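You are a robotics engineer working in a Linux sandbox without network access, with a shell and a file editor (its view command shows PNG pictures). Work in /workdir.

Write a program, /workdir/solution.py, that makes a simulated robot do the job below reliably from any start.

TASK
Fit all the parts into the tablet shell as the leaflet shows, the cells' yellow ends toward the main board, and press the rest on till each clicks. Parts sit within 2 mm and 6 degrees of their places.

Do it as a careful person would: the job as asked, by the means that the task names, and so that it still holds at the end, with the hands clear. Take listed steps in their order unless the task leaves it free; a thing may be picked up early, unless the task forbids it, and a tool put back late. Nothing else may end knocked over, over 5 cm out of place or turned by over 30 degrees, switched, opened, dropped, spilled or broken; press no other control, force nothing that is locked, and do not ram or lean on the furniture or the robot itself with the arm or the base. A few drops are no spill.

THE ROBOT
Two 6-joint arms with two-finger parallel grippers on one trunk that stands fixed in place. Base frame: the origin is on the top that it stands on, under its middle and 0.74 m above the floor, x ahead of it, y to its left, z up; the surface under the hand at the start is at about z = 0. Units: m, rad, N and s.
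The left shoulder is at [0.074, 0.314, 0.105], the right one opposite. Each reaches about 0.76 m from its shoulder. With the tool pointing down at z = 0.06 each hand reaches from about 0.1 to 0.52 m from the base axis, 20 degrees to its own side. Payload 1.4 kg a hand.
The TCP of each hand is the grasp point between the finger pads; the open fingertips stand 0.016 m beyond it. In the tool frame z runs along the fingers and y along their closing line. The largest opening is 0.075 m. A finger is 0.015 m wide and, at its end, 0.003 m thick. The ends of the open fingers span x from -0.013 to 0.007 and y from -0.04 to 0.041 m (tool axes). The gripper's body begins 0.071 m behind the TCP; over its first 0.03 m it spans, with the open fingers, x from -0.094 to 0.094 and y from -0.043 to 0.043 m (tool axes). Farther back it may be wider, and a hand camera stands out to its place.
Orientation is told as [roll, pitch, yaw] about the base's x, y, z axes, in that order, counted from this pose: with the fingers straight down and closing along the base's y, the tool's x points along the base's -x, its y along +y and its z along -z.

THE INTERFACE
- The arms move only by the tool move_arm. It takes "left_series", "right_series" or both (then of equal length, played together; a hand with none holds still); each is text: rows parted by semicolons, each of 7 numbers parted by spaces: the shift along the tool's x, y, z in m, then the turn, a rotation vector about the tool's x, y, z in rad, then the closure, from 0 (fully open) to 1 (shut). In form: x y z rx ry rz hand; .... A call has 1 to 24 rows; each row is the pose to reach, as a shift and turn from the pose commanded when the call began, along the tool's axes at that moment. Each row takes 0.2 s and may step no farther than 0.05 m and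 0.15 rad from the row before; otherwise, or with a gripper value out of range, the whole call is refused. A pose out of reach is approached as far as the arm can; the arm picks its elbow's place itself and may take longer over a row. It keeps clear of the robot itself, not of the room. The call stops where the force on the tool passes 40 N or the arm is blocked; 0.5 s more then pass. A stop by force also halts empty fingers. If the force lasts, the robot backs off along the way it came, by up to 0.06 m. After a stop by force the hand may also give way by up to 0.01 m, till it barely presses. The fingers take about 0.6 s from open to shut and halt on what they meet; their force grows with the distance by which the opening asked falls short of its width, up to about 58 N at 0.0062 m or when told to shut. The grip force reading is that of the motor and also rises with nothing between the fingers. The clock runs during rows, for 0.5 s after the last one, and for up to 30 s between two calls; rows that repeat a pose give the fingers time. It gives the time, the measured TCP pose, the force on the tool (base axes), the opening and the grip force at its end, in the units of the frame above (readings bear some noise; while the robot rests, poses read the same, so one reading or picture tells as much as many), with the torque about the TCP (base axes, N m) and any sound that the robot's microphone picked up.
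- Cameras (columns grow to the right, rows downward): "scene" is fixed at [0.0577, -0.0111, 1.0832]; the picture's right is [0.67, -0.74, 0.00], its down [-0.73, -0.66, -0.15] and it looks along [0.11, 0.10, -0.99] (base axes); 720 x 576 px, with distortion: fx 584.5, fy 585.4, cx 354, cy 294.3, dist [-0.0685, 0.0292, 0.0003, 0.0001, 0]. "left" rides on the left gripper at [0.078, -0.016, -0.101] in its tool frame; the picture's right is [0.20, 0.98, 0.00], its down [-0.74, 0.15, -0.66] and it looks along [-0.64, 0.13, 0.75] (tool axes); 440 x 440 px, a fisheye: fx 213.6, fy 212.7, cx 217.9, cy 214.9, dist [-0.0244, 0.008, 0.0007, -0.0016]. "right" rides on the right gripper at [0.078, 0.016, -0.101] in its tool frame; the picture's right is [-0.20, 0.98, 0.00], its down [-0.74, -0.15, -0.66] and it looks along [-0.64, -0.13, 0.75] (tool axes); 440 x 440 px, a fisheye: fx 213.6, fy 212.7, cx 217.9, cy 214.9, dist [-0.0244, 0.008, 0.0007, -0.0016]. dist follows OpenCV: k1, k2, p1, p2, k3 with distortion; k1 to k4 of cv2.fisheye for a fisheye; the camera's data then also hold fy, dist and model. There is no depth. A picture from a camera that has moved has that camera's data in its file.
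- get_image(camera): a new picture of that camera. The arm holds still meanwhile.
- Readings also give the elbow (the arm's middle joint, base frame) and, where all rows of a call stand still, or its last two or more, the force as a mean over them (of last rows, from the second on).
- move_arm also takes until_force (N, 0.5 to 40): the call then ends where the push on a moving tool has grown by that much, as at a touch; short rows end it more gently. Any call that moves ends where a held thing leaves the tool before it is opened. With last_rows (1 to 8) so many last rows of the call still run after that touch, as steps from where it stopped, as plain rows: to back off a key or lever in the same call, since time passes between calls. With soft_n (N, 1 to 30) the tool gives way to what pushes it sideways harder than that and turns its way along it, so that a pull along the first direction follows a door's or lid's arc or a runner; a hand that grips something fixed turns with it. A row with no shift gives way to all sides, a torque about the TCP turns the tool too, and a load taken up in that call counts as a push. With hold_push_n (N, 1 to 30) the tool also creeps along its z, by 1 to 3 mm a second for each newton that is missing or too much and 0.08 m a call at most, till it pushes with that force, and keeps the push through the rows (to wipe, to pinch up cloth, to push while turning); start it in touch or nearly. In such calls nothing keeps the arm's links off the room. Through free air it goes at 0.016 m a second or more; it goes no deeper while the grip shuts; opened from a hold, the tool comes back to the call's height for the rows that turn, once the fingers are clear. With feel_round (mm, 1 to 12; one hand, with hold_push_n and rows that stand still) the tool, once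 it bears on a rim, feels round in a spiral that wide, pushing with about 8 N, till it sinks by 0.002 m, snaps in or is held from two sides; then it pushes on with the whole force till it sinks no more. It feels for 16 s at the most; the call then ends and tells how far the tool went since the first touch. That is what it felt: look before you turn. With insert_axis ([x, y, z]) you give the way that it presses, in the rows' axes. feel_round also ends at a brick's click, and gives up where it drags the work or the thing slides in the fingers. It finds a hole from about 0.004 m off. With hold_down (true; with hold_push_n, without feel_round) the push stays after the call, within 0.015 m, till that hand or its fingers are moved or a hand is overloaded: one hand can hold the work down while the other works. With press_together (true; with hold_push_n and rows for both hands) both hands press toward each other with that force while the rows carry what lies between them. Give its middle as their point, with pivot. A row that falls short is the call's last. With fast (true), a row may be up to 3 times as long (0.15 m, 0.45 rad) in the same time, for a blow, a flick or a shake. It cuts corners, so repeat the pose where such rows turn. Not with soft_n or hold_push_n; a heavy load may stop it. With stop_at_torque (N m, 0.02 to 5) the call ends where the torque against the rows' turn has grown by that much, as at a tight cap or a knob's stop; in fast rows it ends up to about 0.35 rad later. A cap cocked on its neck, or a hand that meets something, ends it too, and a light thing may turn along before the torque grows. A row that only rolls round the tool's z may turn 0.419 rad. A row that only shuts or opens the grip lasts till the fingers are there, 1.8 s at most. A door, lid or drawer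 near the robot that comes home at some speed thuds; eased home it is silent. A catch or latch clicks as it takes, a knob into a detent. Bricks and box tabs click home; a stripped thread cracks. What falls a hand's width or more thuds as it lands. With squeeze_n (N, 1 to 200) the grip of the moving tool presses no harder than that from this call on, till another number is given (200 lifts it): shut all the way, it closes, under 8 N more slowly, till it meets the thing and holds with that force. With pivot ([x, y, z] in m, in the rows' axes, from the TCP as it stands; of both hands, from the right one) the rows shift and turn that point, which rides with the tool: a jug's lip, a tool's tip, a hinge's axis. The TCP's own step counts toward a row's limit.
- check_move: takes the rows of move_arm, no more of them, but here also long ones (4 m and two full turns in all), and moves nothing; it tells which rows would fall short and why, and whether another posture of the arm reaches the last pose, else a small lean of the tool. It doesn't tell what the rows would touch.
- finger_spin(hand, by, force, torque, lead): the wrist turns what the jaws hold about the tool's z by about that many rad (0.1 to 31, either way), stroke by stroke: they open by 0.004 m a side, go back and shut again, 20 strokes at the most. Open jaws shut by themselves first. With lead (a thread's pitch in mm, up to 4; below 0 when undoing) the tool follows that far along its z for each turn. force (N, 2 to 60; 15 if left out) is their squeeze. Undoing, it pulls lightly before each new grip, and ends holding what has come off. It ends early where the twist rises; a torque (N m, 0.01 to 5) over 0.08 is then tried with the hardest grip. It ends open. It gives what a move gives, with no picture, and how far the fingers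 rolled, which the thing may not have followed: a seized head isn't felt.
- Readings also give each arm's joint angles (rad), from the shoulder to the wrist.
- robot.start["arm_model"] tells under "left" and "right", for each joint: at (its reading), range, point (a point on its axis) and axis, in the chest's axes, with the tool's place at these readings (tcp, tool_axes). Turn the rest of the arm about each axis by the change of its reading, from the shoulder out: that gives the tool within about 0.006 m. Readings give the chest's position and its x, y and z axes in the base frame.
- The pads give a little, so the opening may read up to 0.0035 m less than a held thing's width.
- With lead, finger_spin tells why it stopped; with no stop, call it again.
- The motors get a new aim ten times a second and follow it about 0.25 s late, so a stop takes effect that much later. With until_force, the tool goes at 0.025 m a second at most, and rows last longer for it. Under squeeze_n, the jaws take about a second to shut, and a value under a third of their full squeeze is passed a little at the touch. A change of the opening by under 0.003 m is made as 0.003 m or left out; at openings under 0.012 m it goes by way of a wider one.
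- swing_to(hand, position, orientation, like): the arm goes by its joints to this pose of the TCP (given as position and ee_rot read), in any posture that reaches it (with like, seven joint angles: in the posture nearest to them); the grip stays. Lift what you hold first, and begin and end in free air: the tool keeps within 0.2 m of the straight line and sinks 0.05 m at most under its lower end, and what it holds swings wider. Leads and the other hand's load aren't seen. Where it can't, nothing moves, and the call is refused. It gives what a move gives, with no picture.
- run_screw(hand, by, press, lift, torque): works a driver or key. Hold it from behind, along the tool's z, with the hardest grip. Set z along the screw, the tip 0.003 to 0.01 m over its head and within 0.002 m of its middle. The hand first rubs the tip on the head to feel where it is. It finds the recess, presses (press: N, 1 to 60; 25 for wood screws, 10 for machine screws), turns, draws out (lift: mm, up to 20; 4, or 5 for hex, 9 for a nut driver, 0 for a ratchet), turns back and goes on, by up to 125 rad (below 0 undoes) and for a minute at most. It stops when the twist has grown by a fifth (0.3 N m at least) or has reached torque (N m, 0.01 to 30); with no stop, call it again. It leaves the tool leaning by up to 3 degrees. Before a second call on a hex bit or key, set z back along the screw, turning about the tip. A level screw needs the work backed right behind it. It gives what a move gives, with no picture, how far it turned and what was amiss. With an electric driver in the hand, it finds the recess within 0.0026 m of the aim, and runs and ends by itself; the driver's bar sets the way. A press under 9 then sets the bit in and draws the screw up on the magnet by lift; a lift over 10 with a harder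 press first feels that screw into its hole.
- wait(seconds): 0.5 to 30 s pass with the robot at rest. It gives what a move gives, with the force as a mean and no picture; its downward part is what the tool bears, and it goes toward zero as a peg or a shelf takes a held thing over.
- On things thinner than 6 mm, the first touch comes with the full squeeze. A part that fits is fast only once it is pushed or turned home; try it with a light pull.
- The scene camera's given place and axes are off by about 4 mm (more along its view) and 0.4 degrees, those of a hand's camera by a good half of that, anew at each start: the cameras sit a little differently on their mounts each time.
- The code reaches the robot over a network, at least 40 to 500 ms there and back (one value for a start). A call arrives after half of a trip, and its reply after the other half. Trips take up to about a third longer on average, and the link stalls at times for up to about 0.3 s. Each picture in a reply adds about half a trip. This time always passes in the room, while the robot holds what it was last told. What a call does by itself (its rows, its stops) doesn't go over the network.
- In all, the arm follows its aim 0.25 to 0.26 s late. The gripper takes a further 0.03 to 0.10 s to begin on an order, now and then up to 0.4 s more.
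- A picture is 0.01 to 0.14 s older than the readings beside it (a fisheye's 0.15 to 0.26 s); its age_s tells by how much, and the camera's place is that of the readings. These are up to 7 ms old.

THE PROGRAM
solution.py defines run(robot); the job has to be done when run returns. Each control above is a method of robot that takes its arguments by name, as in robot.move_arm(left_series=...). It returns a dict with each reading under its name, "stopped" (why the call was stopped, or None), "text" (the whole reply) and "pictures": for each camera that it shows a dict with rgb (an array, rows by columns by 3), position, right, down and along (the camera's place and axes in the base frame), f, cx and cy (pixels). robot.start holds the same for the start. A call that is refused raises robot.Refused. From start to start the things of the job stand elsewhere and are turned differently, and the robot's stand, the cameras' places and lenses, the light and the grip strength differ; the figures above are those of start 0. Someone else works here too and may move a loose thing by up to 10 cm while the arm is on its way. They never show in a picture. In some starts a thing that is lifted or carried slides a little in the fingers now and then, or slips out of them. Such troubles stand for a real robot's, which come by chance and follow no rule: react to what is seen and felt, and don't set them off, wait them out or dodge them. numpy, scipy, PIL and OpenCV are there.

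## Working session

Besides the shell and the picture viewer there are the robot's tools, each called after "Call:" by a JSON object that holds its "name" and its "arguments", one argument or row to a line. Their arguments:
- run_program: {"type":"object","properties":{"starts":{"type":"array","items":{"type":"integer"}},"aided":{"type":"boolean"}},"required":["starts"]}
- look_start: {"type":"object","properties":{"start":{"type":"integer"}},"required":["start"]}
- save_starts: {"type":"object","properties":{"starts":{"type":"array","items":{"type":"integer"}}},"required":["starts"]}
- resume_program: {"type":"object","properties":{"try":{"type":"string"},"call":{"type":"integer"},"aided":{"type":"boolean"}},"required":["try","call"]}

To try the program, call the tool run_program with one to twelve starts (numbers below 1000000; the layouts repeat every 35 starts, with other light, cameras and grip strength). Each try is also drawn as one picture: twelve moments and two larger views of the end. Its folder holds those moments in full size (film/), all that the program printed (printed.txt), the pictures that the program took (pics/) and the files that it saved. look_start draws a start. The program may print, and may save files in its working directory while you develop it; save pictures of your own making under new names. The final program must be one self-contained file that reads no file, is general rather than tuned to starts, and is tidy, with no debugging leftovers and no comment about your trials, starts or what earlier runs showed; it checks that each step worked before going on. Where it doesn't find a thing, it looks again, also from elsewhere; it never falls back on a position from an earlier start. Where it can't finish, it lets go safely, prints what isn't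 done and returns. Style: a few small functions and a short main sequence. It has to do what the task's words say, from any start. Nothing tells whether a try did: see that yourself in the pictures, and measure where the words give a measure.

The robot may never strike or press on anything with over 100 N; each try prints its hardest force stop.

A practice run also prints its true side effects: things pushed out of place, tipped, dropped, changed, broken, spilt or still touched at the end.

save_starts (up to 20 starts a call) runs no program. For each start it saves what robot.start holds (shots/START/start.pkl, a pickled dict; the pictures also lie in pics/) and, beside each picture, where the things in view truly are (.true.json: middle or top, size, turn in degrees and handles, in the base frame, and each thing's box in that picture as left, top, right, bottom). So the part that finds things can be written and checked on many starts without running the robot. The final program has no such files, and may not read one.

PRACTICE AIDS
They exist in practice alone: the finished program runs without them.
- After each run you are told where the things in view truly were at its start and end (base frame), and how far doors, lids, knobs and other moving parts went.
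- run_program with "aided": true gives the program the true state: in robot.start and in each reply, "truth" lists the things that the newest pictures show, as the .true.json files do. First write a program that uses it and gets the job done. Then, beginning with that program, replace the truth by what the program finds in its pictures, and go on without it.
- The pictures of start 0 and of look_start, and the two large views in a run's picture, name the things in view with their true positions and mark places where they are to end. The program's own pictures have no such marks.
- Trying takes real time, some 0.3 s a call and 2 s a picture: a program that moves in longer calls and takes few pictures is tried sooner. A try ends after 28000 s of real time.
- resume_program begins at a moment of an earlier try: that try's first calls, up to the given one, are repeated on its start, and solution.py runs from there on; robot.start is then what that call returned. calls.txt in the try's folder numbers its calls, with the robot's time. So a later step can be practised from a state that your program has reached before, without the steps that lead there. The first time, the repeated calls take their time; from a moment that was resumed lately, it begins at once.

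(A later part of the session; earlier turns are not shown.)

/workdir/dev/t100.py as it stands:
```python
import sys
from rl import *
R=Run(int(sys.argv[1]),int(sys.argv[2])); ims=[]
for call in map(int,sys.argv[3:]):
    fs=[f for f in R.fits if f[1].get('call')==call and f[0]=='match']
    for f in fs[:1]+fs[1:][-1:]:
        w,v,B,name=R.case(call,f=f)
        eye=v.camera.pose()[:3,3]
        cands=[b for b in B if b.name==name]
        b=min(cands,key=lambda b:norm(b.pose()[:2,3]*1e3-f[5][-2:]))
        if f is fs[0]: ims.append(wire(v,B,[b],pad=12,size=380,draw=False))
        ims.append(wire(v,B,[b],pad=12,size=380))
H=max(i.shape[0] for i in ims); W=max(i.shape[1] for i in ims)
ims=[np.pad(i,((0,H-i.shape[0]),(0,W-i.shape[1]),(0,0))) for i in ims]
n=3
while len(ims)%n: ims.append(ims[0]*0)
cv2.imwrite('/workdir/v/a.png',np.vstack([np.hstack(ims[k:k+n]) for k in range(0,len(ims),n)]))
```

```bash
cd /workdir && cat src/p6_bench.py
```

```text
# ---------------------------------------------------------------- what lies where

FOUND = .5
NEARBY, EVERYWHERE = .11, .7
FOOT = .036, .1
EYE, SIGHT = np.array([.078, 0, -.118]), np.array([(-.65, 0, .76), (-.76, 0, -.65)])


class Unfinished(Exception):
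    pass


class Thing(Body):
    def __init__(self, world, name):
        super().__init__(world, None, np.eye(4), [0] * 6, SHAPES[name])
        self.name, self.found, self.seat = name, False, None
        self.failed, self.decoys, self.leads = [], [], []
        self.corners = np.concatenate([solid.corners for solid in self.solids])
        self.radius = norm(self.corners[:, :2], axis=1).max()
        self.faint = .15 if name in SHINY else .3
        self.basis = np.diag([1, 1, 1, 1, 1, name != 'motor'])

    def place(self):
        return self.pose()[:3, 3]

    def underside(self, share=1, count=11):
        ticks = np.linspace(-share, share, count)
        return self.corners.max(0) * list(itertools.product(ticks, ticks, [0]))


def headroom(points, things, margin=0):
    """How far each point can sink till it meets the table or one of the things."""
    room = points[..., 2].copy()
    for thing in things:
        pose = thing.pose()
        near = norm(points[..., :2] - pose[:2, 3], axis=-1) < thing.radius + margin
        for solid in thing.solids if near.any() else []:
            normals = solid.normals @ pose[:3, :3].T
            gap = (points[near] - pose[:3, 3]) @ normals.T - solid.offsets - margin * (abs(normals[:, 2]) < .7)
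            up = normals[:, 2] >= 0
            meets = gap / (normals[:, 2] + np.where(up, 1e-6, -1e-6))
            enter, leave = meets[:, up].max(1), meets[:, ~up].min(1)
            room[near] = np.minimum(room[near], np.where(enter <= leave, enter, np.inf))
    return room


class Bench:
    """The arms, the shell, the trays and the parts, and the ways to find and follow them."""

    def __init__(self, robot):
        self.robot, self.world, self.sounds = robot, World(), []
        self.arms = [Arm(robot, self.world, side, self.sounds) for side in ('left', 'right')]
        self.camera = Camera(self.world, None, camera_pose(robot.start['pictures']['scene']), [4, 4, 6, 7, 7, 7])
        self.shell, self.trays = Thing(self.world, 'shell'), [Thing(self.world, name) for name in STANDS]
        self.shell.local, self.parts = flat(.3, .1, 0, -np.pi / 2), []
        for tray in self.trays:
            for name, x, y, yaw in STANDS[tray.name]:
                self.parts.append(Thing(self.world, name))
                if name not in STREWN:
                    self.parts[-1].put(tray, flat(x * MM, y * MM, .012, np.radians(yaw)), [.4, .4, .1, 2, 2, 10])

    def known(self, but=None):
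        return [thing for thing in [self.shell, *self.trays, *self.parts] if thing.found and thing is not but]

    def around(self, view):
        """The known things that are near enough to count in a picture, and the fingers."""
        eye = view.camera.pose()[:3, 3]
        things = [thing for thing in self.known() if norm(thing.place()[:2] - eye[:2]) < thing.radius + 1.3 * eye[2]]
        return things + sum([arm.fingers for arm in self.arms if arm.camera is view.camera], [])

    def track(self, view, but):
        """Fit the known things, but some, to a picture; gives the shell or tray that fills most of it if that doesn't match."""
        things, saved, fits = self.around(view), self.world.save(), []
        wanted = [thing for thing in things if thing not in but and thing.parent not in but[1:]]
        for rough, stages in (1, STAGES[1:]), (1, STAGES), (3, STAGES[1:]):
            sketch = fit(self.world, view, things, wanted, rough, stages)
            if sketch is None:
                return None
            fits.append((sketch.support(*wanted)[0], sketch, self.world.save()))
            self.world.restore(saved)
            if fits[-1][0] > .78:
                break
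        _, sketch, fitted = max(fits, key=lambda found: found[0])
        share, points, stand = max([(*sketch.support(stand), stand) for stand in [self.shell, *self.trays]], key=lambda mark: mark[1])
        self.world.restore(fitted)  # dev
        record('track', view, sketch, stand.name, share, points)  # dev
        self.world.restore(saved)  # dev
        if share < .4 and points > 80:
            return stand
        self.world.restore(fitted)
        view.known = sketch

    def orient(self, view, part=None, steady=False):
        """Place a picture among the known things, searching for one that is not where it should be; false if it is needed and not found.

        The part in question counts among them only if it is steady."""
        doubtful = None if steady else part
        stand = self.track(view, [doubtful])
        if not stand:
            return True
        before = self.world.save()
        if not self.find(stand, view, stand.place(), .14):
            below = norm(stand.place()[:2] - view.camera.pose()[:2, 3]) < stand.radius + .06
            needed = stand is self.shell and below or part and stand is part.parent
            return not needed and not self.track(view, [doubtful, stand])
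        pose, moved = stand.seen_from(view.camera), self.world.save()
        self.world.restore(before)
        if not self.world.tie(stand, view.camera, pose, [3, 3, 3, 15, 15, 15]):
            note('   moved', stand.name)  # dev
            self.world.restore(moved)
        return not self.track(view, [doubtful])

    def match(self, view, thing, rough):
        """Fit one thing, with what it carries, to a picture.

        Tells how well it is seen, at how many points, and how much that counts where it wasn't known to lie."""
        things = self.around(view)
        things += [thing] * (thing not in things)
        wanted = [other for other in things if other is thing or other.parent is thing]
        sketch = fit(self.world, view, things, wanted, rough)
        share, points = sketch.support(*wanted) if sketch else (0, 0)
        (likeness, visible), weight = sketch.likeness(thing) if points else (0, 0), 1
        if points and thing in self.parts:
            weight = min(1, .25 + visible) ** 2 * min(1, points / 20) * (sketch.novelty(thing, view.known) if view.known else 1)
        elif points:
            weight = min(1, points / 250)
        record('match', view, sketch, thing.name, share, points, likeness, weight, *thing.place()[:2] * 1e3)  # dev
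        return share * likeness, points, weight

    def bareness(self, view, part):
        """Share of the known edges under a part that show in a picture all the same."""
        others = [thing for thing in self.around(view) if thing is not part]
        sketch = Sketch(view, others)
        if not sketch.trace(others):
            return 0
        sketch.compare(2, .25)
        sketch.pull(np.zeros(len(sketch.points)), .5)
        view.known = sketch
        return sketch.bareness(part)

    def look(self, arm, part, slack=None, steady=False, blind=False):
        """Follow the hand and a part in a new picture; tells how well the part is seen, below 0 if nothing fits.

        A part that matches clearly better within the slack around its place is taken to have moved;
        one whose place shows bare is lost.
        A blind look follows the hand alone."""
        view = arm.view()
        if not self.orient(view, part, steady):
            arm.rest()
            return -1
        if blind:
            return 0
        before = self.world.save()
        score, points, _ = self.match(view, part, 0)
        best, bar = self.world.save(), score + 2 / np.sqrt(points + 40)
        for _ in range(2):
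            if slack and bar < .85:
                self.world.restore(before)
                part.loosen(slack)
                other = self.match(view, part, 2)[0]
                if other > bar:
                    note('   shifted', twist(inv(before[1][self.world.bodies.index(part)]['local']) @ part.local) * 1e3)  # dev
                    score, bar, best = other, other, self.world.save()
        if slack and score < .8 and part.parent is not arm.tool:
            self.world.restore(best)
            if self.bareness(view, part) > max(.7, score + .2):
                note('   bare', score)  # dev
                self.world.restore(before)
                part.found = False
                return self.find(part, view, part.place(), .04)
            self.world.restore(before)
            other = score < .7 and self.find(part, view, part.place(), .04, max(FOUND, bar))
            if other:
                return other
        self.world.restore(best)
        return score

    def lay(self, thing, pose, eye):
        """Suppose a thing at a level pose, slid along the line of sight till it rests on what is known."""
        thing.found = True
        if thing not in self.parts:
            thing.put(None, pose, [15, 15, .5, 3, 3, 80])
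            for part in self.parts:
                part.found |= part.parent is thing
            return
        guess = pose[:3, 3].copy()
        for _ in range(2):
            height = np.percentile(self.ground(thing, pose, .8)[1], 70)
            pose = frame(guess + (eye - guess) * (height - guess[2]) / (eye[2] - guess[2]), pose[:3, :3])
        thing.put(None, pose, [6, 6, 3, 90, 90, 100])

    def ground(self, part, pose, share):
        """Points on that share of a part's underside, and the height of what is known to lie below them."""
        footprint = part.underside(share)
        points = apply(pose, footprint)
        return footprint, points[:, 2] - headroom(points, self.known(part))

    def settle(self, part):
        """Suppose a part tilted as it would come to rest on what is under it."""
        x, y, _ = part.place()
        level = flat(x, y, 0, heading(part.pose()))
        footprint, height = self.ground(part, level, 1)
        plane = optimize.linprog([1, 0, 0], -np.c_[np.ones(len(height)), footprint[:, :2]], -height, bounds=(None, None)).x
        pitch, roll = np.arcsin(np.clip(plane[1:], -.7, .7))
        part.put(None, level @ frame((0, 0, plane[0]), (roll, -pitch, 0)), [3, 3, 1.5, 50, 50, 60])

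    def allowed(self, thing, place):
        """False for places off the table, on an arm's foot or the leaflet, or taken by a like part."""
        if not self.shell.found:
            return .1 < place[0] < .5
        if any((abs(place[:2] - arm.links.base[:2]) < FOOT).all() for arm in self.arms):
            return False
        x, y, _ = apply(inv(self.shell.pose()), place)
        twins = [other for other in self.known(thing) if other.name == thing.name]
        left, far = (-.58, .17 if -.24 < x < .31 else .3) if thing.name in (*STREWN, *STANDS) else (-.42, .15)
        return (-.36 < y < far and left < x < .52
                and all(norm(twin.place()[:2] - place[:2]) > .8 * twin.corners.max(0)[:2].min() for twin in twins))

    def find(self, thing, view, centre, reach, bar=FOUND):
        """Search a picture for a thing within reach of a place; tells how well it is seen, 0 if not above the bar."""
        eye, saved, best = view.camera.pose()[:3, 3], self.world.save(), (bar, None)
        if thing in self.parts:
            pitch, span = max(eye[2] / view.focal, thing.radius / 18), np.pi / SYMMETRY.get(thing.name, 2)
            guesses = search(view, thing.solids, centre, reach, pitch, .012, heading(thing.pose()) + np.array([-span, span]))
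        else:
            load = [solid.moved(part.local) for part in self.parts if part.parent is thing for solid in part.solids]
            pitch = .007 if thing is self.shell else .004
            guesses = search(view, thing.solids + load, centre, reach, pitch, 0, (-2.5, -.6))
        guesses = [pose for _, pose in guesses if abs(pose[:2, 3] - centre[:2]).max() < reach + .01 and self.allowed(thing, pose[:3, 3])]
        for pose in guesses[:6] if thing in self.parts else guesses[:2] * 3:
            self.lay(thing, pose, eye)
            score, _, weight = self.match(view, thing, 2)
            if score > FOUND and weight > .2:
                thing.leads.append(thing.place())
            score *= weight * .75 ** sum(norm(decoy - thing.place()) < thing.radius for decoy in thing.decoys)
            if score > best[0]:
                best = score, self.world.save()
            self.world.restore(saved)
        if best[1] and thing in self.parts:
            self.world.restore(best[1])
            self.settle(thing)
            score, _, weight = self.match(view, thing, 1)
            if score * weight > .95 * best[0]:
                best = score * weight, self.world.save()
                note('   settled', thing.pose()[2, :2] * 1e3)  # dev
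        if best[1]:
            self.world.restore(best[1])
            note('found', thing.name, 'score %.2f' % best[0], thing.place() * 1e3, np.degrees(heading(thing.pose())))  # dev
        return best[0] if best[1] else 0

    def use(self, arm):
        self.arms[1 - self.arms.index(arm)].park(True)
        arm.park(False)
        return arm

    def overlook(self, spots, weights, sharp):
        """A picture that shows much of these spots, best from within a distance, and how well it shows each."""
        places = RANDOM.normal(RANDOM.choice(spots, 800, p=weights / weights.sum()), .06)
        poses = np.array([flat(x if self.shell.found else min(x, .33), y, z, yaw) @ frame(turn=(0, lean, 0)) @ DOWN for (x, y, _), z, yaw, lean
                          in zip(places, *RANDOM.uniform((.06, -2.5, -.4), (.15, 2.5, 0), (800, 3)).T)])
        sights = (spots - poses[:, None, :3, 3]) @ poses[:, :3, :3] - EYE
        ahead, down = np.moveaxis(unit(sights) @ SIGHT.T, -1, 0)
        shown = (ahead > .68) * (down < -.22) * np.minimum(1, sharp / norm(sights, axis=-1)) ** 4
        arm, k = choose(self, poses, -3 * np.log(shown @ weights + 1e-9), 2.5)
        if arm is None:
            return self.scene(), 0
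        arm.opening = OPEN
        arm.travel(poses[k])
        return arm.view(), shown[k]

    def scene(self):
        return View(self.robot.get_image(camera='scene')['pictures']['scene'], self.camera)

    def seek(self, things, place, reach):
        """Look around a place, ever farther and from other sides, till all these things are found.

        A good match that was too much hidden to count is followed up from close by."""
        grid = itertools.product(np.arange(0, .56, .025), np.arange(-.9, .7, .025), [.01])
        spots = np.array([spot for spot in grid if self.allowed(things[0], spot)])
        unseen, size, distance = 1, min(thing.radius for thing in things), norm(spots - place, axis=1)
        followed = []
        for thing in things:
            thing.leads.clear()
        for k in range(35):
            weights = unseen * ((distance < reach + .03) / (1 + (distance / reach) ** 2) ** 3 + 1e-12)
            leads = [lead for thing in things if not thing.found for lead in thing.leads
                     if self.allowed(thing, lead) and all(norm(lead - other) > .015 for other in followed)]
            if leads and k % 3:
                followed.append(leads[-1])
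                note('   lead', leads[-1] * 1e3)  # dev
                view, shown = self.overlook(np.array(leads[-1:]), np.ones(1), .17)[0], 0
            else:
                view, shown = (self.scene(), 0) if k % 6 == 0 and size > .04 else self.overlook(spots, weights, .17 + 3 * size)
            eye, unseen = view.camera.pose()[:3, 3], unseen * (1 - .85 * shown)
            area = min((place, reach), (eye, 1.3 * eye[2]), key=lambda area: area[1])
            for thing in things if self.orient(view) else []:
                if not thing.found:
                    self.find(thing, view, *area, np.clip(FOUND + .05 - k / 100, .35, FOUND))
            if all(thing.found for thing in things):
                return
            reach = min(1.15 * reach, EVERYWHERE if size > .04 else 1.4 * NEARBY)
        raise Unfinished(f'the {next(thing.name for thing in things if not thing.found)} is not found')

    def survey(self):
        for arm in self.arms:
            arm.sync()
            fit(self.world, arm.view(), arm.fingers, arm.fingers)
        self.seek([self.shell], np.array([.28, -.15, 0]), .4)
        self.orient(self.scene())
        note('scene', self.shell.place() * 1e3, np.degrees(heading(self.shell.pose())))  # dev
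        self.seek(self.trays + [part for part in self.parts if not part.parent], self.shell.place(), EVERYWHERE)
```

View /workdir/v/a.png

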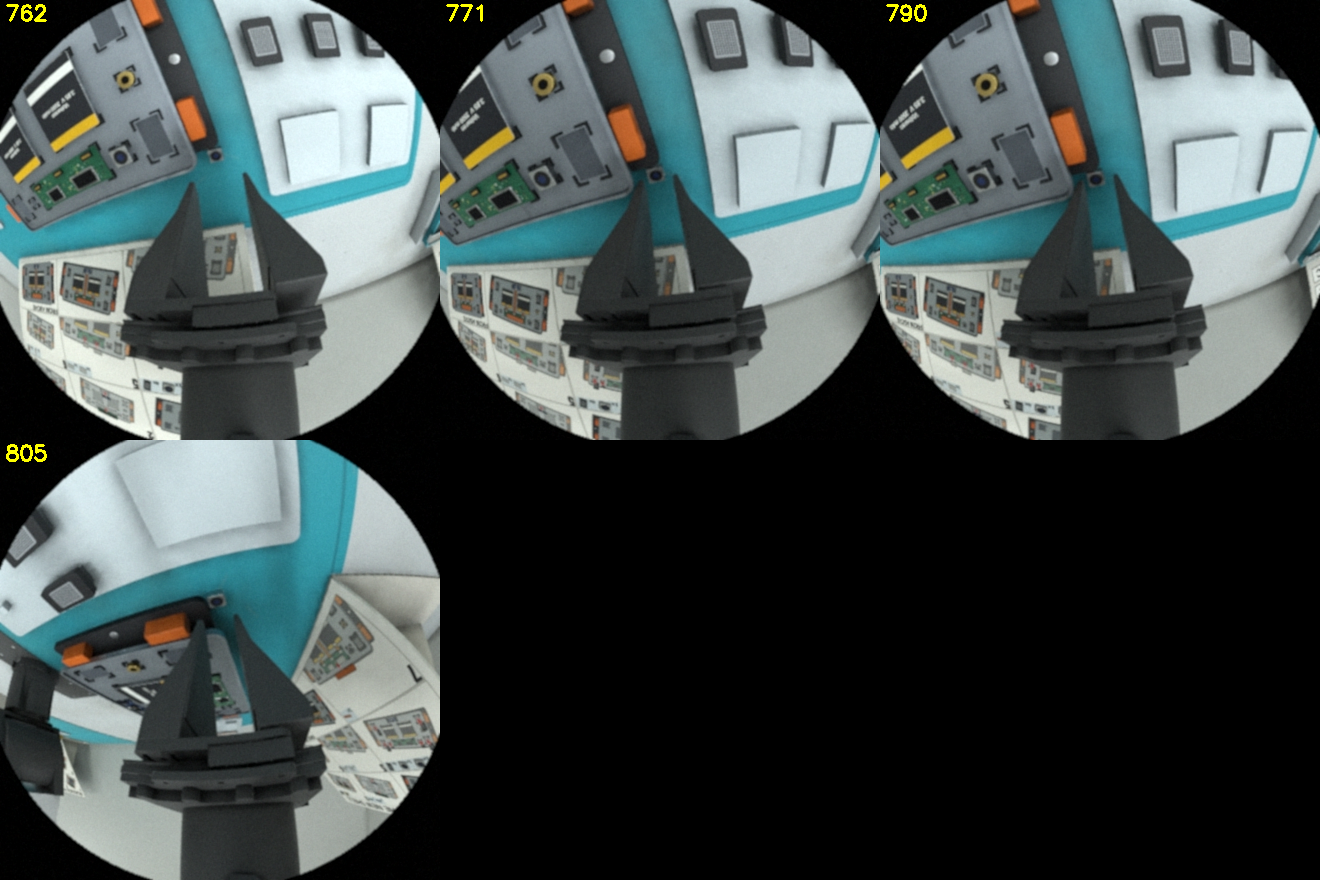

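```bash
cd /workdir && cat src/p8_job.py
```

```text
# ---------------------------------------------------------------- the job

AWKWARD = 12
NUDGED = [3, 3, 1.5, 60, 60, 100]


def slid(part):
    """How far a held part may have moved between the fingers."""
    x, y = abs(part.local[1, :2])
    return [.5 + 1.5 * y, .5 + 1.5 * x, 2, 60 + 40 * x, 60 + 40 * y, 30]


def close_in(bench, arm, part, goal, tolerance, tries):
    """Move and look till the tool, or the part that it holds, is where the goal wants it; false if it won't get there."""
    held = part.parent is arm.tool
    for attempt in range(tries + 4):
        if not arm.go(goal()):
            return False
        part.loosen([.03, .03, .1, 3, 3, 3] if held else [.15, .15, .1, 3, 3, 3])
        seen = bench.look(arm, part, slid(part), blind=part.name in SHINY) if held else bench.look(arm, part, steady=True)
        point = part.local if held else np.eye(4)
        miss = twist(inv(goal() @ point) @ arm.tool.pose() @ point) / MM
        note('   miss', miss, '%.2f' % seen)  # dev
        if 0 <= seen < part.faint / 4 and not held:
            return False
        if seen >= 0 and (abs(miss) < np.array(tolerance) * (1 + attempt / 10 + (attempt >= tries) / 2)).all():
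            return True
    return False


def approach(bench, part):
    """Bring a hand over a part and choose a way to take it as it is seen from there; None if it is not there."""
    for _ in range(4):
        way, before = plan(bench, part), part.pose()
        if not way.arm:
            break
        way.arm.opening = min(OPEN, way.width + .02)
        way.arm.travel(raised(before @ way.grip, .045))
        part.loosen([1, 1, .2, 10, 10, 25])
        seen = bench.look(way.arm, part, [8, 8, 2, 80, 80, 150])
        if seen < 0:
            part.failed.append(way.mark)
        elif seen < part.faint / (3 if part.parent in bench.trays and not part.failed else 1):
            part.failed += [way.mark] * bool(part.decoys)
            return None
        elif norm(twist(inv(before) @ part.pose()) / [.006, .006, .002, .06, .06, .1]) < 1.5:
            break
    return way


def clasp(bench, part, way):
    """Close the fingers; tells where the part sits between them, seen while it still lies at its known height."""
    arm, closing = way.arm, way.grip[:3, 1]
    if way.shallow:
        arm.go(part.pose() @ way.grip)
        arm.push(min(5 + 5 * len(part.failed), 4 / max(.18, abs(way.grip[2, 0]))))
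    arm.grip(0)
    off = twist(inv(part.pose()) @ arm.tool.pose() @ inv(way.grip))
    note('   closed', arm.width, off * 1e3, 'plan z %.1f' % (way.grip[2, 3] * 1e3), arm.force)  # dev
    if abs(arm.width - way.width) > .003:
        arm.grip(min(OPEN, way.width + 2 * GAP))
        return None
    part.nudge(np.r_[closing * (closing @ off[:3]), 0, 0, off[5]])
    along, across = abs(closing[1::-1]).round(), abs(closing[:2]).round()
    part.loosen([*.25 + 4 * across, .05, 8, 8, 80])
    bench.world.tie(part, arm.tool, part.seen_from(arm.tool), [*.1 + 99 * along, 99, 999, 999, 999 if part.name == 'motor' else 6])
    bench.look(arm, part)
    note('   clasp', twist(way.grip @ part.seen_from(arm.tool)) * 1e3)  # dev
    return part.seen_from(arm.tool)


def descend(bench, part, way, pose, gap=GAP, tolerance=(2, 1.5, 1.3)):
    """Bring the open fingers down to where they are to shut, given the pose to take the part at."""
    arm, above = way.arm, lambda height: lambda: raised(pose() @ way.grip, height)
    arm.grip(min(OPEN, way.width + 2 * gap + .001))
    return (close_in(bench, arm, part, above(.011), [1.3, 1.3, 3, 40, 40, 40], 4)
            and close_in(bench, arm, part, above(.003 * way.shallow), np.r_[tolerance, 60, 60, 40] + np.eye(6)[2] * way.shallow, 4))


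def tucked(bench, part):
    """The shift that draws a part out from under the shell's edge; zero if it is free."""
    x, y, z = apply(part.seen_from(bench.shell), part.underside(1, 21)).T
    depth = np.where((abs(x) < .125) & (z < .014), .085 - abs(y), 0).max()
    return bench.shell.pose()[:3, 1] * np.sign(y.mean()) * (depth + .004) * (depth > 0)


def pick(bench, part, way):
    """Take a part and lift it; false unless it is in the fingers."""
    if not descend(bench, part, way, part.pose):
        return False
    arm, held, aside = way.arm, clasp(bench, part, way), tucked(bench, part)
    if held is not None and aside.any():
        note('   tucked', aside * 1e3)  # dev
        arm.shift(aside + (0, 0, .005), (.2, .5, .8, 1, 1))
    if way.shallow or aside.any():
        arm.ease()
    else:
        arm.rise(.035, 4)
    if held is not None and holds(way):
        part.put(arm.tool, held, [.15, .15, .5, 25, 25, 10])
    return part.parent is arm.tool


def place(bench, part, way):
    """Carry the held part to just over its target; false if it doesn't get there."""
    arm, target = way.arm, lambda: bench.shell.pose() @ way.target
    above = lambda height: lambda: raised(target() @ inv(part.local), height)
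    if not arm.travel(above(.03)()) or not holds(way):
        return False
    seen = bench.look(arm, part, slid(part))
    height = release_height(bench, part, target(), inv(part.local), way.width)
    note('   in hand', twist(way.grip @ part.local) * 1e3, 'release', height, '%.2f' % seen)  # dev
    slack = 3 if not way.target[2, 3] else .35 if part.name == 'cell' else .5
    return (close_in(bench, arm, part, above(height + .005), [2, 2, 3, 60, 60, 60], 2) and
            close_in(bench, arm, part, above(height), [slack, slack, max(1.2, slack), 40, 40, slack / part.radius], 10))


def holds(way):
    return way.arm.width > way.width - .003


def lower(bench, part, way):
    """Bring a held part straight down till it is just clear of what lies below."""
    arm, others = way.arm, bench.known(part)
    footprint, height = bench.ground(part, part.pose(), 1)
    room = min(*apply(part.pose(), footprint)[:, 2] - height, finger_room(arm.tool.pose(), way.width, .002, others))
    arm.go(raised(arm.tool.pose(), min(0, .004 - room)), 4)


def release(bench, part, way):
    """Open as wide as there is room, come clear and see where the part lies; false if it is not seen."""
    arm, tool = way.arm, way.arm.tool.pose()
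    note('   drop', holds(way) and offset(bench, part, way.target))  # dev
    gaps = [gap for gap in (.006, .004, .003) if finger_room(tool, way.width, gap, bench.known(part)) > 0
            and finger_room(tool, way.width + 2 * gap, 0, [part]) > -MM]
    if holds(way) and norm(offset(bench, part, way.target)[:2]) < 5:
        pose = part.seen_from(bench.shell)
        part.put(bench.shell, flat(*pose[:2, 3], way.target[2, 3] + MM, heading(pose)), [1, 1, 1, 25, 25, 25])
    else:
        bench.settle(part)
    arm.grip(min(OPEN, way.width + 2 * max(gaps, default=.002)))
    arm.rise(.022)
    return bench.look(arm, part, NUDGED) > part.faint / 2


def touch(bench, part, spot, ahead=(0, 0, 0), wanted=lambda: True):
    """Set shut fingertips on a spot of a part if that is still wanted after a look; gives their arm if they got there."""
    point = lambda: apply(part.pose(), [*spot[:2], .01])
    arm, turn = pressing(bench, point() - [0, 0, .007], ahead)
    if arm is None:
        return None

    def above(height=.0035):
        pose = flat(*point()) @ turn
        return raised(pose, height - finger_room(pose, 0, 0, bench.known()))

    arm.opening = 0
    arm.travel(above(.025))
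    if not any(arm.grip(0) and arm.width < .004 for _ in range(5)):
        arm.grip(arm.width + .008)
    part.loosen([.5, .5, .2, 5, 5, 15])
    bench.look(arm, part, NUDGED if part.seat is None else None)
    note('   laid', offset(bench, part, min(free_seats(bench, part), key=lambda seat: norm(offset(bench, part, seat)[:2]))))  # dev
    if part.found and not arm.opening and wanted() and close_in(bench, arm, part, above, [1.2, 1.2, 1.7, 90, 90, 90], 5):
        arm.go(above(0))
        return arm


def shove(bench, part):
    """Push a part to where it is easier to take, as over the edge of a tray; false if that can't be done."""
    push = better_place(bench, part)
    arm = push and touch(bench, part, *push)
    if arm:
        shift, start = push[1], arm.tool.pose()
        note('   drag', push[0] * 1e3, shift * 1e3)  # dev
        arm.push(4)
        arm.push(4, shift + .003 * unit(shift), 24)
        moved = (arm.tool.pose() - start)[:2, 3] - .003 * unit(shift)[:2]
        arm.ease()
        part.put(None, flat(*moved) @ part.pose(), [4, 4, 2, 50, 50, 100])
    return bool(arm)


def carry(bench, part):
    """Take a part to its seat or a place to regrip it; false if it is then not seen."""
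    way = approach(bench, part)
    if not way:
        part.decoys.append(part.place())
        return False
    part.last = part.pose()
    if way.cost > AWKWARD and shove(bench, part):
        return True
    if not way.arm:
        part.decoys.append(part.place())
        return False
    if not pick(bench, part, way):
        part.failed.append(way.mark)
        if not way.arm.go(raised(part.pose() @ way.grip, .03)):
            way.arm.ease()
        part.loosen([2, 2, .5, 30, 30, 60])
        return True
    if not any(place(bench, part, way) for _ in range(3) if holds(way)) and holds(way):
        lower(bench, part, way)
    part.last = part.pose()
    return release(bench, part, way)


def offset(bench, part, seat):
    return twist(inv(bench.shell.pose() @ seat) @ part.pose()) / MM


def seat_near(bench, part, within=6):
    """The seat that a part lies squarely in, within so many mm, if any."""
    for seat in free_seats(bench, part) if part.found else []:
        off = offset(bench, part, seat)
        if norm(off[:2]) < within and (abs(off[5]) < 80 or part.name == 'motor'):
            return seat


def astray(bench, part, seat):
    """How far a part's shift and its turn each take it from a seat, in mm."""
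    off = offset(bench, part, seat)
    return norm(off[:2]), .6 * abs(off[5]) * part.radius * (part.name != 'motor')


def centre(bench, part, seat):
    """Square a part that lies beside its seat by narrowing the fingers till one is at the seat's edge; false if they can't."""
    off, home = offset(bench, part, seat)[:3] * (MM, MM, 0), lambda: raised(bench.shell.pose() @ seat, MM / 2)
    gap, (shifted, turned) = .0025 + max(.0016, abs(off).max()), astray(bench, part, seat)
    poses, widths, shallow, marks, costs = grips(bench, part, home(), gap, False)
    across = poses[:, :3, 1] @ off
    useful = ((abs(across) > .55 * norm(off)) | (turned > shifted)) & (costs < 9) & (widths / 2 + abs(across) < OPEN / 2 - .0015)
    arm, k = choose(bench, home() @ poses, np.where(useful, costs - 2000 * abs(across), np.inf))
    if arm is None:
        return False
    side = np.sign(across[k]) * (shifted > turned)
    way = Way(0, arm, poses[k] @ flat(y=-side * MM / 2), widths[k], shallow[k], marks[k], seat)
    note('   centre', off * 1e3, arm.side, way.mark, way.shallow)  # dev
    arm.opening = opening = min(OPEN, way.width + 2 * gap + .001)
    arm.travel(raised(home() @ way.grip, .025))
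    if bench.look(arm, part, NUDGED) and descend(bench, part, way, home, gap, (1.5, .5, .7)):
        if way.shallow:
            arm.go(home() @ way.grip)
            arm.push(3)
        aside = twist(inv(home() @ poses[k]) @ arm.tool.pose())[1]
        arm.grip(way.width + 2 * max(0, -side * aside), 6)
        note('   squeezed', arm.width * 1e3, aside * 1e3, twist(inv(home() @ poses[k]) @ arm.tool.pose()) * 1e3)  # dev
        arm.grip(opening)
        part.nudge(np.r_[-poses[k, :3, 1] * across[k], 0, 0, -offset(bench, part, seat)[5] * MM / 2])
    arm.ease()
    part.loosen([1, 1, .7, 30, 30, 20])
    bench.look(arm, part, NUDGED)
    note('   centred', offset(bench, part, seat))  # dev
    return True


def press(bench, part):
    """Press the middle of a part that lies in its seat, ever harder, till it clicks."""
    arm, heard = touch(bench, part, (0, 0), wanted=lambda: seat_near(bench, part, 1.8) is not None), len(bench.sounds)
    if arm is None:
        return
    for force in (13, 22, 30, 30):
        if 'snap' in bench.sounds[heard:] or not arm.push(force):
            break
        note('   press', (0, 0), force, arm.force, bench.sounds[heard:])  # dev
    arm.ease()
    if 'snap' not in bench.sounds[heard:]:
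        part.loosen([.7, .7, .7, 20, 20, 20])
        bench.look(arm, part, NUDGED)


def fitted(bench, part, heard):
    """True if a part is in a seat: a cell lying flat in it, anything else having clicked since so many sounds."""
    seat = seat_near(bench, part)
    if seat is not None and part.name == 'cell':
        return (abs(offset(bench, part, seat)) < [.9, .9, 1.2, 20, 20, 25]).all()
    return seat is not None and bench.sounds[heard:][-1:] == ['snap']


def fasten(bench, part, heard):
    """If a part lies at a seat, get it home; true if it is then fitted."""
    note('   lies', offset(bench, part, min(free_seats(bench, part), key=lambda seat: norm(offset(bench, part, seat)[:2]))))  # dev
    presses, allowed = 0, 1.1
    for attempt in range(8):
        seat = seat_near(bench, part)
        if seat is None or fitted(bench, part, heard):
            break
        miss = max(astray(bench, part, seat))
        if (part.name == 'cell' or miss > allowed) and attempt < 7 and centre(bench, part, seat):
            presses, allowed = 0, 1.6
        elif miss < 1.6 and part.name != 'cell' and presses < 3:
            press(bench, part)
            presses, allowed = presses + 1, 0 if presses else .7
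        else:
            break
    if not fitted(bench, part, heard):
        return False
    part.seat = seat_near(bench, part)
    part.put(bench.shell, part.seat, [.3, .3, .2, 3, 3, 8])
    bench.look(next(arm for arm in bench.arms if not arm.parked), part)
    note('   DONE', part.name, offset(bench, part, part.seat))  # dev
    return True


def fit_in(bench, part):
    """Get one part into a seat, however often it has to be found and taken again."""
    part.last, heard = part.pose(), len(bench.sounds)
    for attempt in range(15):
        note('PART', part.name, attempt)  # dev
        if not (part.found and carry(bench, part)):
            part.found = False
            part.put(None, part.last, NUDGED)
            bench.seek([part], part.place(), NEARBY)
        if fasten(bench, part, heard):
            return
    raise Unfinished(f'the {part.name} does not stay in its seat')


def secure(bench, last):
    """Press again, nearest first, as long as a part that has clicked is heard to have come loose."""
    latched = [part for part in bench.parts if part.seat is not None and part.name != 'cell']
    loose = lambda: bench.sounds.count('snap') - bench.sounds.count('pop') < len(latched)
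    for part in sorted(latched, key=lambda part: norm(part.place() - last.place())):
        if loose():
            note('SECURE', part.name)  # dev
            press(bench, part)
    if loose():
        raise Unfinished('a part has come loose')


def assemble(bench):
    for part in sorted(bench.parts, key=lambda part: (list(SEATS).index(part.name), -part.place()[2])):
        fit_in(bench, part)
        secure(bench, part)


def run(robot):
    bench = Bench(robot)
    try:
        bench.survey()
        assemble(bench)
    except Unfinished as trouble:
        print(f'Stopped, as {trouble}. Not fitted:', ', '.join(part.name for part in bench.parts if part.seat is None))
    for arm in bench.arms:
        arm.park(True)
```

```bash
cd /workdir && cat src/p7_plan.py && sed -n 1,141p src/p2_shapes.py | grep -n -i -E "shell|finger|clamp|base" | cut -c1-220
```

```text
# ---------------------------------------------------------------- choosing a grip

HULL = np.array([(.076, 0, -.14, 1), (-.01, .064, -.09, 1), (-.01, -.064, -.09, 1), (-.056, 0, -.13, 1)])
BULK = np.array([.015, .03, .03, .06, .05, .055])
SPREAD = np.transpose([(0, .045 * side, 0, 1) for side in BOTH])
KNUCKLE = MM * np.array([(-8.5, 3.5, -4), (-12, 3.5, -8), (-17, 4, -13), (-21, 6, -18), (-25, 7, -23), (-30, 8, -28), (-36, 14, -36), (-42, 20, -45)])
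GAP, EDGE = .0035, .005
Way = collections.namedtuple('Way', 'cost arm grip width shallow mark target')


def strain(bench, arm, poses):
    """Cost of bringing the tool to each pose and just above it: infinite out of reach, high near obstacles."""
    links, both = arm.links, np.array([poses, raised(poses, .015)])
    angles, miss = links.inverse(both)
    reached = ((norm(miss[..., :3], axis=-1) < MM) & (norm(miss[..., 3:], axis=-1) < .01)).all(0)
    spare = np.minimum(angles - links.limits[0], links.limits[1] - angles).min((0, -1))
    hull = np.stack([*(poses @ point for point in HULL), links.joint(angles[0], 2), links.joint(angles[0], 4)], -2)[..., :3]
    x, y, z = np.moveaxis(apply(inv(bench.shell.pose()), hull), -1, 0)
    base = np.where(z < .19, .085 - norm(hull[..., :2] - links.base[:2], axis=-1), -1)
    post, wall, table = .08 - norm(hull[..., :2] - (-.04, 0), axis=-1), x - .5, .02 - z
    leaflet, rack = np.minimum(y - .18 - .25 * z, .26 - abs(x - .04)), np.minimum(y - .16 - .6 * z, -.4 - x)
    crowded = np.maximum(0, (np.max([base, post, wall, table, leaflet, rack], 0) + BULK).max(-1))
    x, y, z, _ = np.moveaxis(inv(bench.shell.pose()) @ poses @ SPREAD, -2, 0)
    crowded = crowded + .03 * ((x < -.405) & (y > .125) & (z < .055)).any(-1)
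    reached &= (wall + BULK).max(-1) < .024
    reached &= (links.sense * angles[0, ..., 0] > -np.pi / 2) | (apply(inv(bench.shell.pose()), links.base)[0] < .25)
    for posture in arm.barred:
        reached &= norm((angles[0] - posture) / [.1, .1, .1, .1, .1, .3], axis=-1) > 1
    return np.where(reached, 12 * np.maximum(0, .2 - spare) + 35 * np.maximum(0, 1 - angles[0, ..., 2]) ** 2 + 150 * crowded, np.inf)


def finger_room(poses, widths, gap, things, margin=.0007):
    """How far the tool can sink from each pose, with the fingers anywhere from widths apart to gap wider a side."""
    rings = [(x, y, 0) for x in (-.0053, -.0018, .0018, .0053) for y in np.linspace(0, gap + .0028, 3)]
    rings += [(x, y, z) for x, thickness, z in KNUCKLE for y in (.001, gap + thickness)]
    points = np.array(rings) + np.multiply.outer(widths, [0, .5, 0])[..., None, :]
    points = np.concatenate([points, points * [1, -1, 1]], -2)
    points = points @ np.swapaxes(poses[..., :3, :3], -1, -2) + poses[..., None, :3, 3]
    return headroom(points, things, margin).min(-1)


def grips(bench, part, pose, gap=GAP, lifting=True):
    """Ways to take a part at a pose: tool poses in its axes, widths, whether the tips must touch down, marks, costs.

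    They touch down where they can't get enough of the part's sides between them otherwise,
    but not beside a ledge that they would then grip too. Narrow grips leave the part on the camera's side."""
    ways = itertools.product(enumerate(HANDLES[part.name]), (0, 2), np.arange(-6, 7) / 10, (0, -.15, .15))
    poses, sizes, marks, costs = [], [], [], []
    for (k, (x, y, quarter, *size)), half, lean, roll in ways:
        if lean < -.25 or not roll:
            poses.append(flat(x * MM, y * MM, 0, (quarter + half) * np.pi / 2) @ frame(turn=(roll, lean, 0)) @ DOWN)
            sizes.append(size)
            marks.append((k, half, lean > .15))
            hidden = poses[-1][:2, 0] @ (x, y) * MM / part.radius * (size[0] < 13)
            costs.append(4 * abs(lean) + 12 * lean ** 2 + 25 * abs(roll) + .06 * np.hypot(x, y) + .01 * size[0] + 1.6 * hidden
                         + 1.5 * part.failed.count(marks[-1]))
    poses, (widths, top, lowest) = np.array(poses), np.transpose(sizes) * MM
    dip = .0053 * abs(poses[:, 2, 0])
    footprint, height = bench.ground(part, pose, 1)
    afloat = min(0, pose[2, 3]) + max(0, (apply(pose, footprint)[:, 2] - height).min() - MM)
    ground, inner, outer = [np.maximum(lowest + dip, afloat - finger_room(pose @ poses, *sweep, bench.known(part), margin))
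                            for *sweep, margin in ((widths, gap, .0007), (widths, 0, .002), (widths + 2 * gap, 0, .0007))]
    bite = top + dip - ground
    scant = bite < (.004 if lifting else .002)
    ledge = scant & (np.maximum(ground, inner) > outer + MM) & lifting
    shallow = scant & ~ledge
    tipping = (lowest > 0) & (headroom(apply(pose, poses[:, :3, 3] + (0, 0, .002)), bench.known(part)) > .005)
    poses[:, 2, 3] = np.where(shallow, ground, np.maximum(top - .0045 + dip / 2, ground + .0007))
    costs = costs + np.maximum(0, .003 - bite) * 700 + 4 * (bite < .0016) + 8 * (bite < .0012) + 3 * tipping + 3 * ledge
    return poses, widths, shallow, marks, costs


def release_height(bench, part, target, poses, widths):
    """How high above a target the part is let go, so that the fingers stay clear."""
    return np.maximum(.0033, .0012 - finger_room(target @ poses, widths, .002, bench.known(part)))


def choose(bench, poses, costs, limit=np.inf):
    """The arm and the number of the cheapest tool pose within a limit of strain that the robot agrees to, if there is one."""
    while True:
        strains = np.array([strain(bench, arm, poses) for arm in bench.arms])
        moves = [1.5 * arm.parked + norm(twist(inv(arm.tool.pose()) @ poses)[:, 3:], axis=1) / 2 for arm in bench.arms]
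        total = np.where(strains < limit, strains, np.inf) + costs + moves
        a, k = np.unravel_index(total.argmin(), total.shape)
        if total[a, k] == np.inf:
            return None, None
        if bench.use(bench.arms[a]).admits(poses[k]):
            return bench.arms[a], k


def pressing(bench, point, ahead):
    """The arm and the turn of its tool for pressing on a point with the lower edge of the fingertips, which must not trail if they move ahead."""
    ways = list(itertools.product(np.arange(16) * np.pi / 8, (-.12, -.25, -.4, -.55, -.7, .12, .25, .4)))
    turns = np.array([flat(yaw=yaw) @ frame(turn=(0, lean, 0)) @ DOWN @ flat(np.sign(lean) * EDGE) for yaw, lean in ways])
    poses, leans = flat(*point) @ turns, np.array(ways)[:, 1]
    room = finger_room(poses, np.zeros(len(poses)), 0, bench.known())
    costs = 5 * abs(leans) + (leans > 0) + 700 * np.maximum(0, room.max() - room - MM) + 20 * (turns[:, :3, 3] @ ahead > 1e-6)
    arm, k = choose(bench, poses, costs)
    return arm, arm and turns[k]


def free_seats(bench, part):
    seats = [flat(*np.array(seat) * MM) for seat in SEATS[part.name]]
    taken = [other.seat for other in bench.parts if other.seat is not None and other is not part]
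    return [seat for seat in seats if not any(np.allclose(seat, other) for other in taken)]


def resting_spots(bench, part):
    """Free places on the table in front of the shell, in the shell's axes."""
    shell = bench.shell.pose()
    spots = [flat(x, -.097 - max(part.radius, .03), 0, yaw) for x in np.arange(-2, 3) * .06 for yaw in np.arange(8) * np.pi / 4]
    ring = np.array(list(itertools.product(np.linspace(-1, 1, 9), np.linspace(-1, 1, 9), [0]))) * (part.corners.max(0) + .012)
    points = np.array([apply(shell @ spot, ring) for spot in spots])
    free = (headroom(points, bench.known(part)) > points[..., 2] - MM).all(1)
    for x, y, _ in [(0, 0, 0)] + [arm.links.base for arm in bench.arms]:
        free &= (norm(points[..., :2] - (x, y), axis=-1) > (.11 if y else .06)).all(1)
    return [spot for spot, ok in zip(spots, free) if ok]


def cheapest(bench, part):
    """The cheapest way to take a part to a seat, or to a spot to regrip it at."""
    poses, widths, shallow, marks, costs = grips(bench, part, part.pose())
    shell, seats, ways = bench.shell.pose(), free_seats(bench, part), [Way(np.inf, *[None] * 6)]
    picks = {arm: costs + strain(bench, arm, part.pose() @ poses) + .5 * arm.parked for arm in bench.arms}

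    def offer(targets, extras):
        for arm, pick in picks.items():
            best = np.argsort(pick)[:min(np.isfinite(pick).sum(), 1500 // len(targets))]
            if len(best):
                total = pick[best] + strain(bench, arm, shell @ np.array(targets)[:, None] @ poses[best])
                for target, extra, row in zip(targets, extras, total):
                    row = row + 500 * release_height(bench, part, shell @ target, poses[best], widths[best])
                    k = best[row.argmin()]
                    ways.append(Way(row.min() + extra, arm, poses[k], widths[k], shallow[k], marks[k], target))

    offer(seats, [0] * len(seats))
    spots = resting_spots(bench, part) if min(way.cost for way in ways) > 5.7 and seats[0][2, 3] < .02 else []
    if spots:
        plain = poses[(np.array(marks)[:, 0] < 2) & (poses[:, 2, 2] < -.99)]
        onward = [strain(bench, arm, shell @ np.array(spots)[:, None] @ plain)
                  + strain(bench, arm, shell @ np.array(seats)[:, None] @ plain).min(0) for arm in bench.arms]
        offer(spots, 3 + np.min(onward, (0, 2)))
    return min(ways, key=lambda way: way.cost)


def plan(bench, part):
    """The cheapest way that the robot agrees to; its cost is infinite if there is none."""
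    while True:
        way = cheapest(bench, part)
        if way.arm: note('  plan %.1f' % way.cost, way.arm.side, 'lean %.2f' % way.grip[2, 0], way.mark, way.shallow, way.target[:3, 3] * 1e3)  # dev
        poses = part.pose(), way.arm and bench.shell.pose() @ way.target
        if not way.arm or all(bench.use(way.arm).admits(pose @ way.grip) for pose in poses):
            return way


def awkwardness(bench, part, pose):
    """Cost of the easiest grip on a part at a pose."""
    poses, *_, costs = grips(bench, part, pose)
    best = np.argsort(costs)[:200]
    return min(30, *[(costs[best] + strain(bench, arm, pose @ poses[best])).min() for arm in bench.arms])


def better_place(bench, part):
    """A free spot behind a part, in its axes, and a push from there that makes it clearly easier to take; None if there is none."""
    pose, pushes = part.pose(), []
    bar = awkwardness(bench, part, pose) - 3
    for way in np.r_[np.eye(3)[:2], -np.eye(3)[:2]]:
        spot = -way * (part.corners.max(0) + .005)
        if abs(headroom(apply(pose, [spot]), bench.known(part), .004)[0]) > .0025:
            continue
        for length in np.arange(1, 20) * .007:
            shift = flat(yaw=heading(pose))[:3, :3] @ way * length
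            footprint, height = bench.ground(part, flat(*shift) @ pose, 1)
            rise = height - apply(pose, footprint)[:, 2]
            if rise.max() > .0025 or np.percentile(rise, 40) < -.003 or not bench.allowed(part, part.place() + shift):
                break
            pushes.append((awkwardness(bench, part, flat(*shift) @ pose) + 20 * length, spot, shift))
    cost, *push = min(pushes, key=lambda push: push[0], default=[bar])
    return push if cost < bar else None
10:# In the leaflet's order: the places in the shell, whose x runs to the right and y toward the main board.
84:# Where a part can be gripped: x, y, quarter turns of the hand, width, top of the gripped sides, lowest fingertip.
107:    """The mark on the shell's floor under a part, and the angles at its corners."""
117:def shell_shape():
131:def finger_shape(side):
141:SHAPES.update({name: tray_shape(stands) for name, stands in STANDS.items()}, shell=shell_shape())
```

```bash
cd /workdir/dev && rm -f ../v/a.png; python3 t100.py 051 356 771 790 805 2>&1 | tail -3
```

```text
(no output)
```

View /workdir/v/a.png

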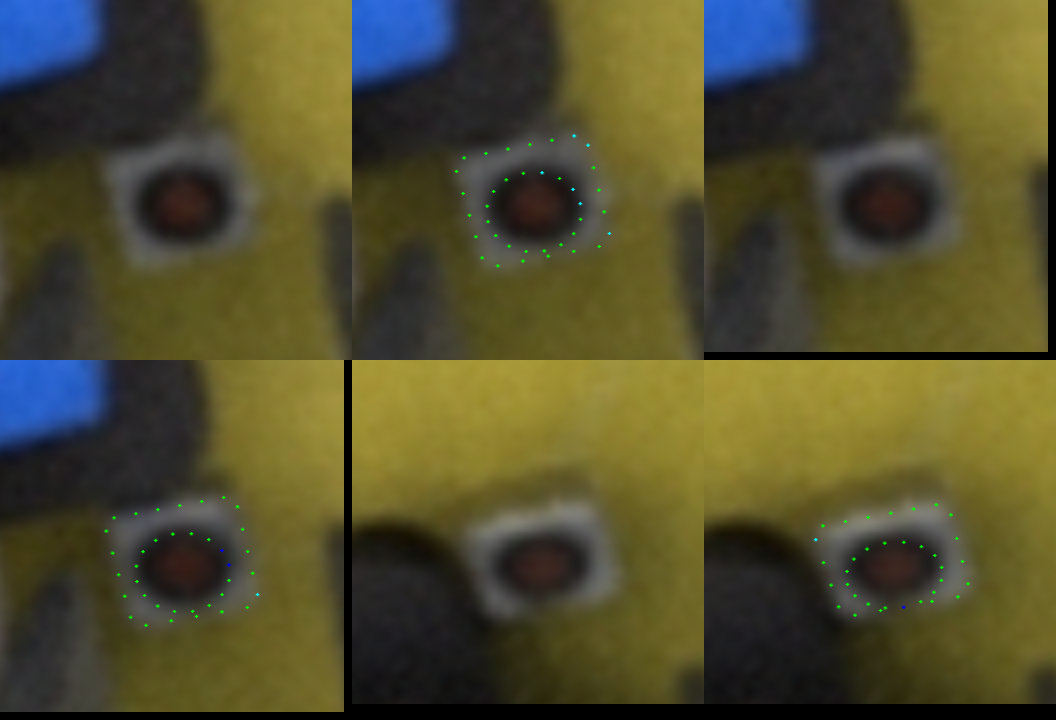

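```bash
cd /workdir && sed -n 105,141p src/p2_shapes.py; cd dev; python3 t91.py 051 356 760 840 "small camera" | tail -12 | cut -c1-160
```

```text
def guides(name, x, y):
    """The mark on the shell's floor under a part, and the angles at its corners."""
    half = extent(name).round(1)
    (a, b), (along, across), top = half + .35, np.minimum(7, .6 * half), 21.1 if name == 'main board' else 20
    solids = [box(x, y, *(2 * half - 2), 18, 18.05, PATCH)]
    for s, t in itertools.product(BOTH, BOTH):
        solids += [box(x + s * (a + .75 - along / 2), y + t * (b + .75), along + 1.5, 1.5, 18, top, BLACK, BLACK, edges='t'),
                   box(x + s * (a + .75), y + t * (b - across / 2), 1.5, across, 18, top, BLACK, BLACK, edges='t')]
    return solids


def shell_shape():
    solids = [box(0, 0, 275, 139, 0, 10, DARK, edges='t'), box(0, 0, 244, 164, 16, 18, ALU, radius=10, edges='')]
    for s in BOTH:
        solids += [box(120.75 * s, 0, 2.5, 144, 16, 21.6, ALU, edges='t'), box(0, 80.75 * s, 224, 2.5, 16, 21.6, ALU, edges='t')]
        solids += [box(128 * s, 45 * t, 12, 30, 10, 20, ORANGE, edges='t') for t in BOTH]
    solids += [box(x, 48, 8, 28, 18, 19.3, ALU) for x in (-44, 0, 44)]
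    return solids + [solid for name in SEATS for x, y, z in SEATS[name] if z < 20 for solid in guides(name, x, y)]


def tray_shape(stands):
    return [box(0, 0, 170, 236, 0, 5.21, WHITE, radius=6.36, edges='t'),
            *[box(x, y, *(2 * extent(name).round(1) - 6), 5.21, 12, WHITE) for name, x, y, _ in stands]]


def finger_shape(side):
    cuts = [(-5.3, 5.35, .3, 2.75, -.8), (-16.7, 5.45, .2, 5.05, -13.9), (-30.1, 5.7, 1.1, 7.5, -28.2), (-42.4, 5.9, 4.2, 28.5, -78.8)]
    rings = [np.c_[outline(x1 - x0, y1 - y0) + ((x0 + x1) / 2, side * (y0 + y1) / 2), [z] * 4] for x0, x1, y0, y1, z in cuts]
    shape = [Solid(low, high, RUBBER, RUBBER, edges) for high, low, edges in zip(rings, rings[1:], ('tv', 'v', 'v'))]
    for solid in shape:
        solid.face[:] = 0
    shape[-1].edges[:, 0] = shape[-1].edges.mean(1)
    return shape


SHAPES.update({name: tray_shape(stands) for name, stands in STANDS.items()}, shell=shell_shape())
760 chec None [(297, -276, 3, -94.0, 0)]
774 move 0.0184 [(298, -276, 3, -93.0, 0)]
793 move 0.019 [(298, -275, 3, -93.0, 0)]
```

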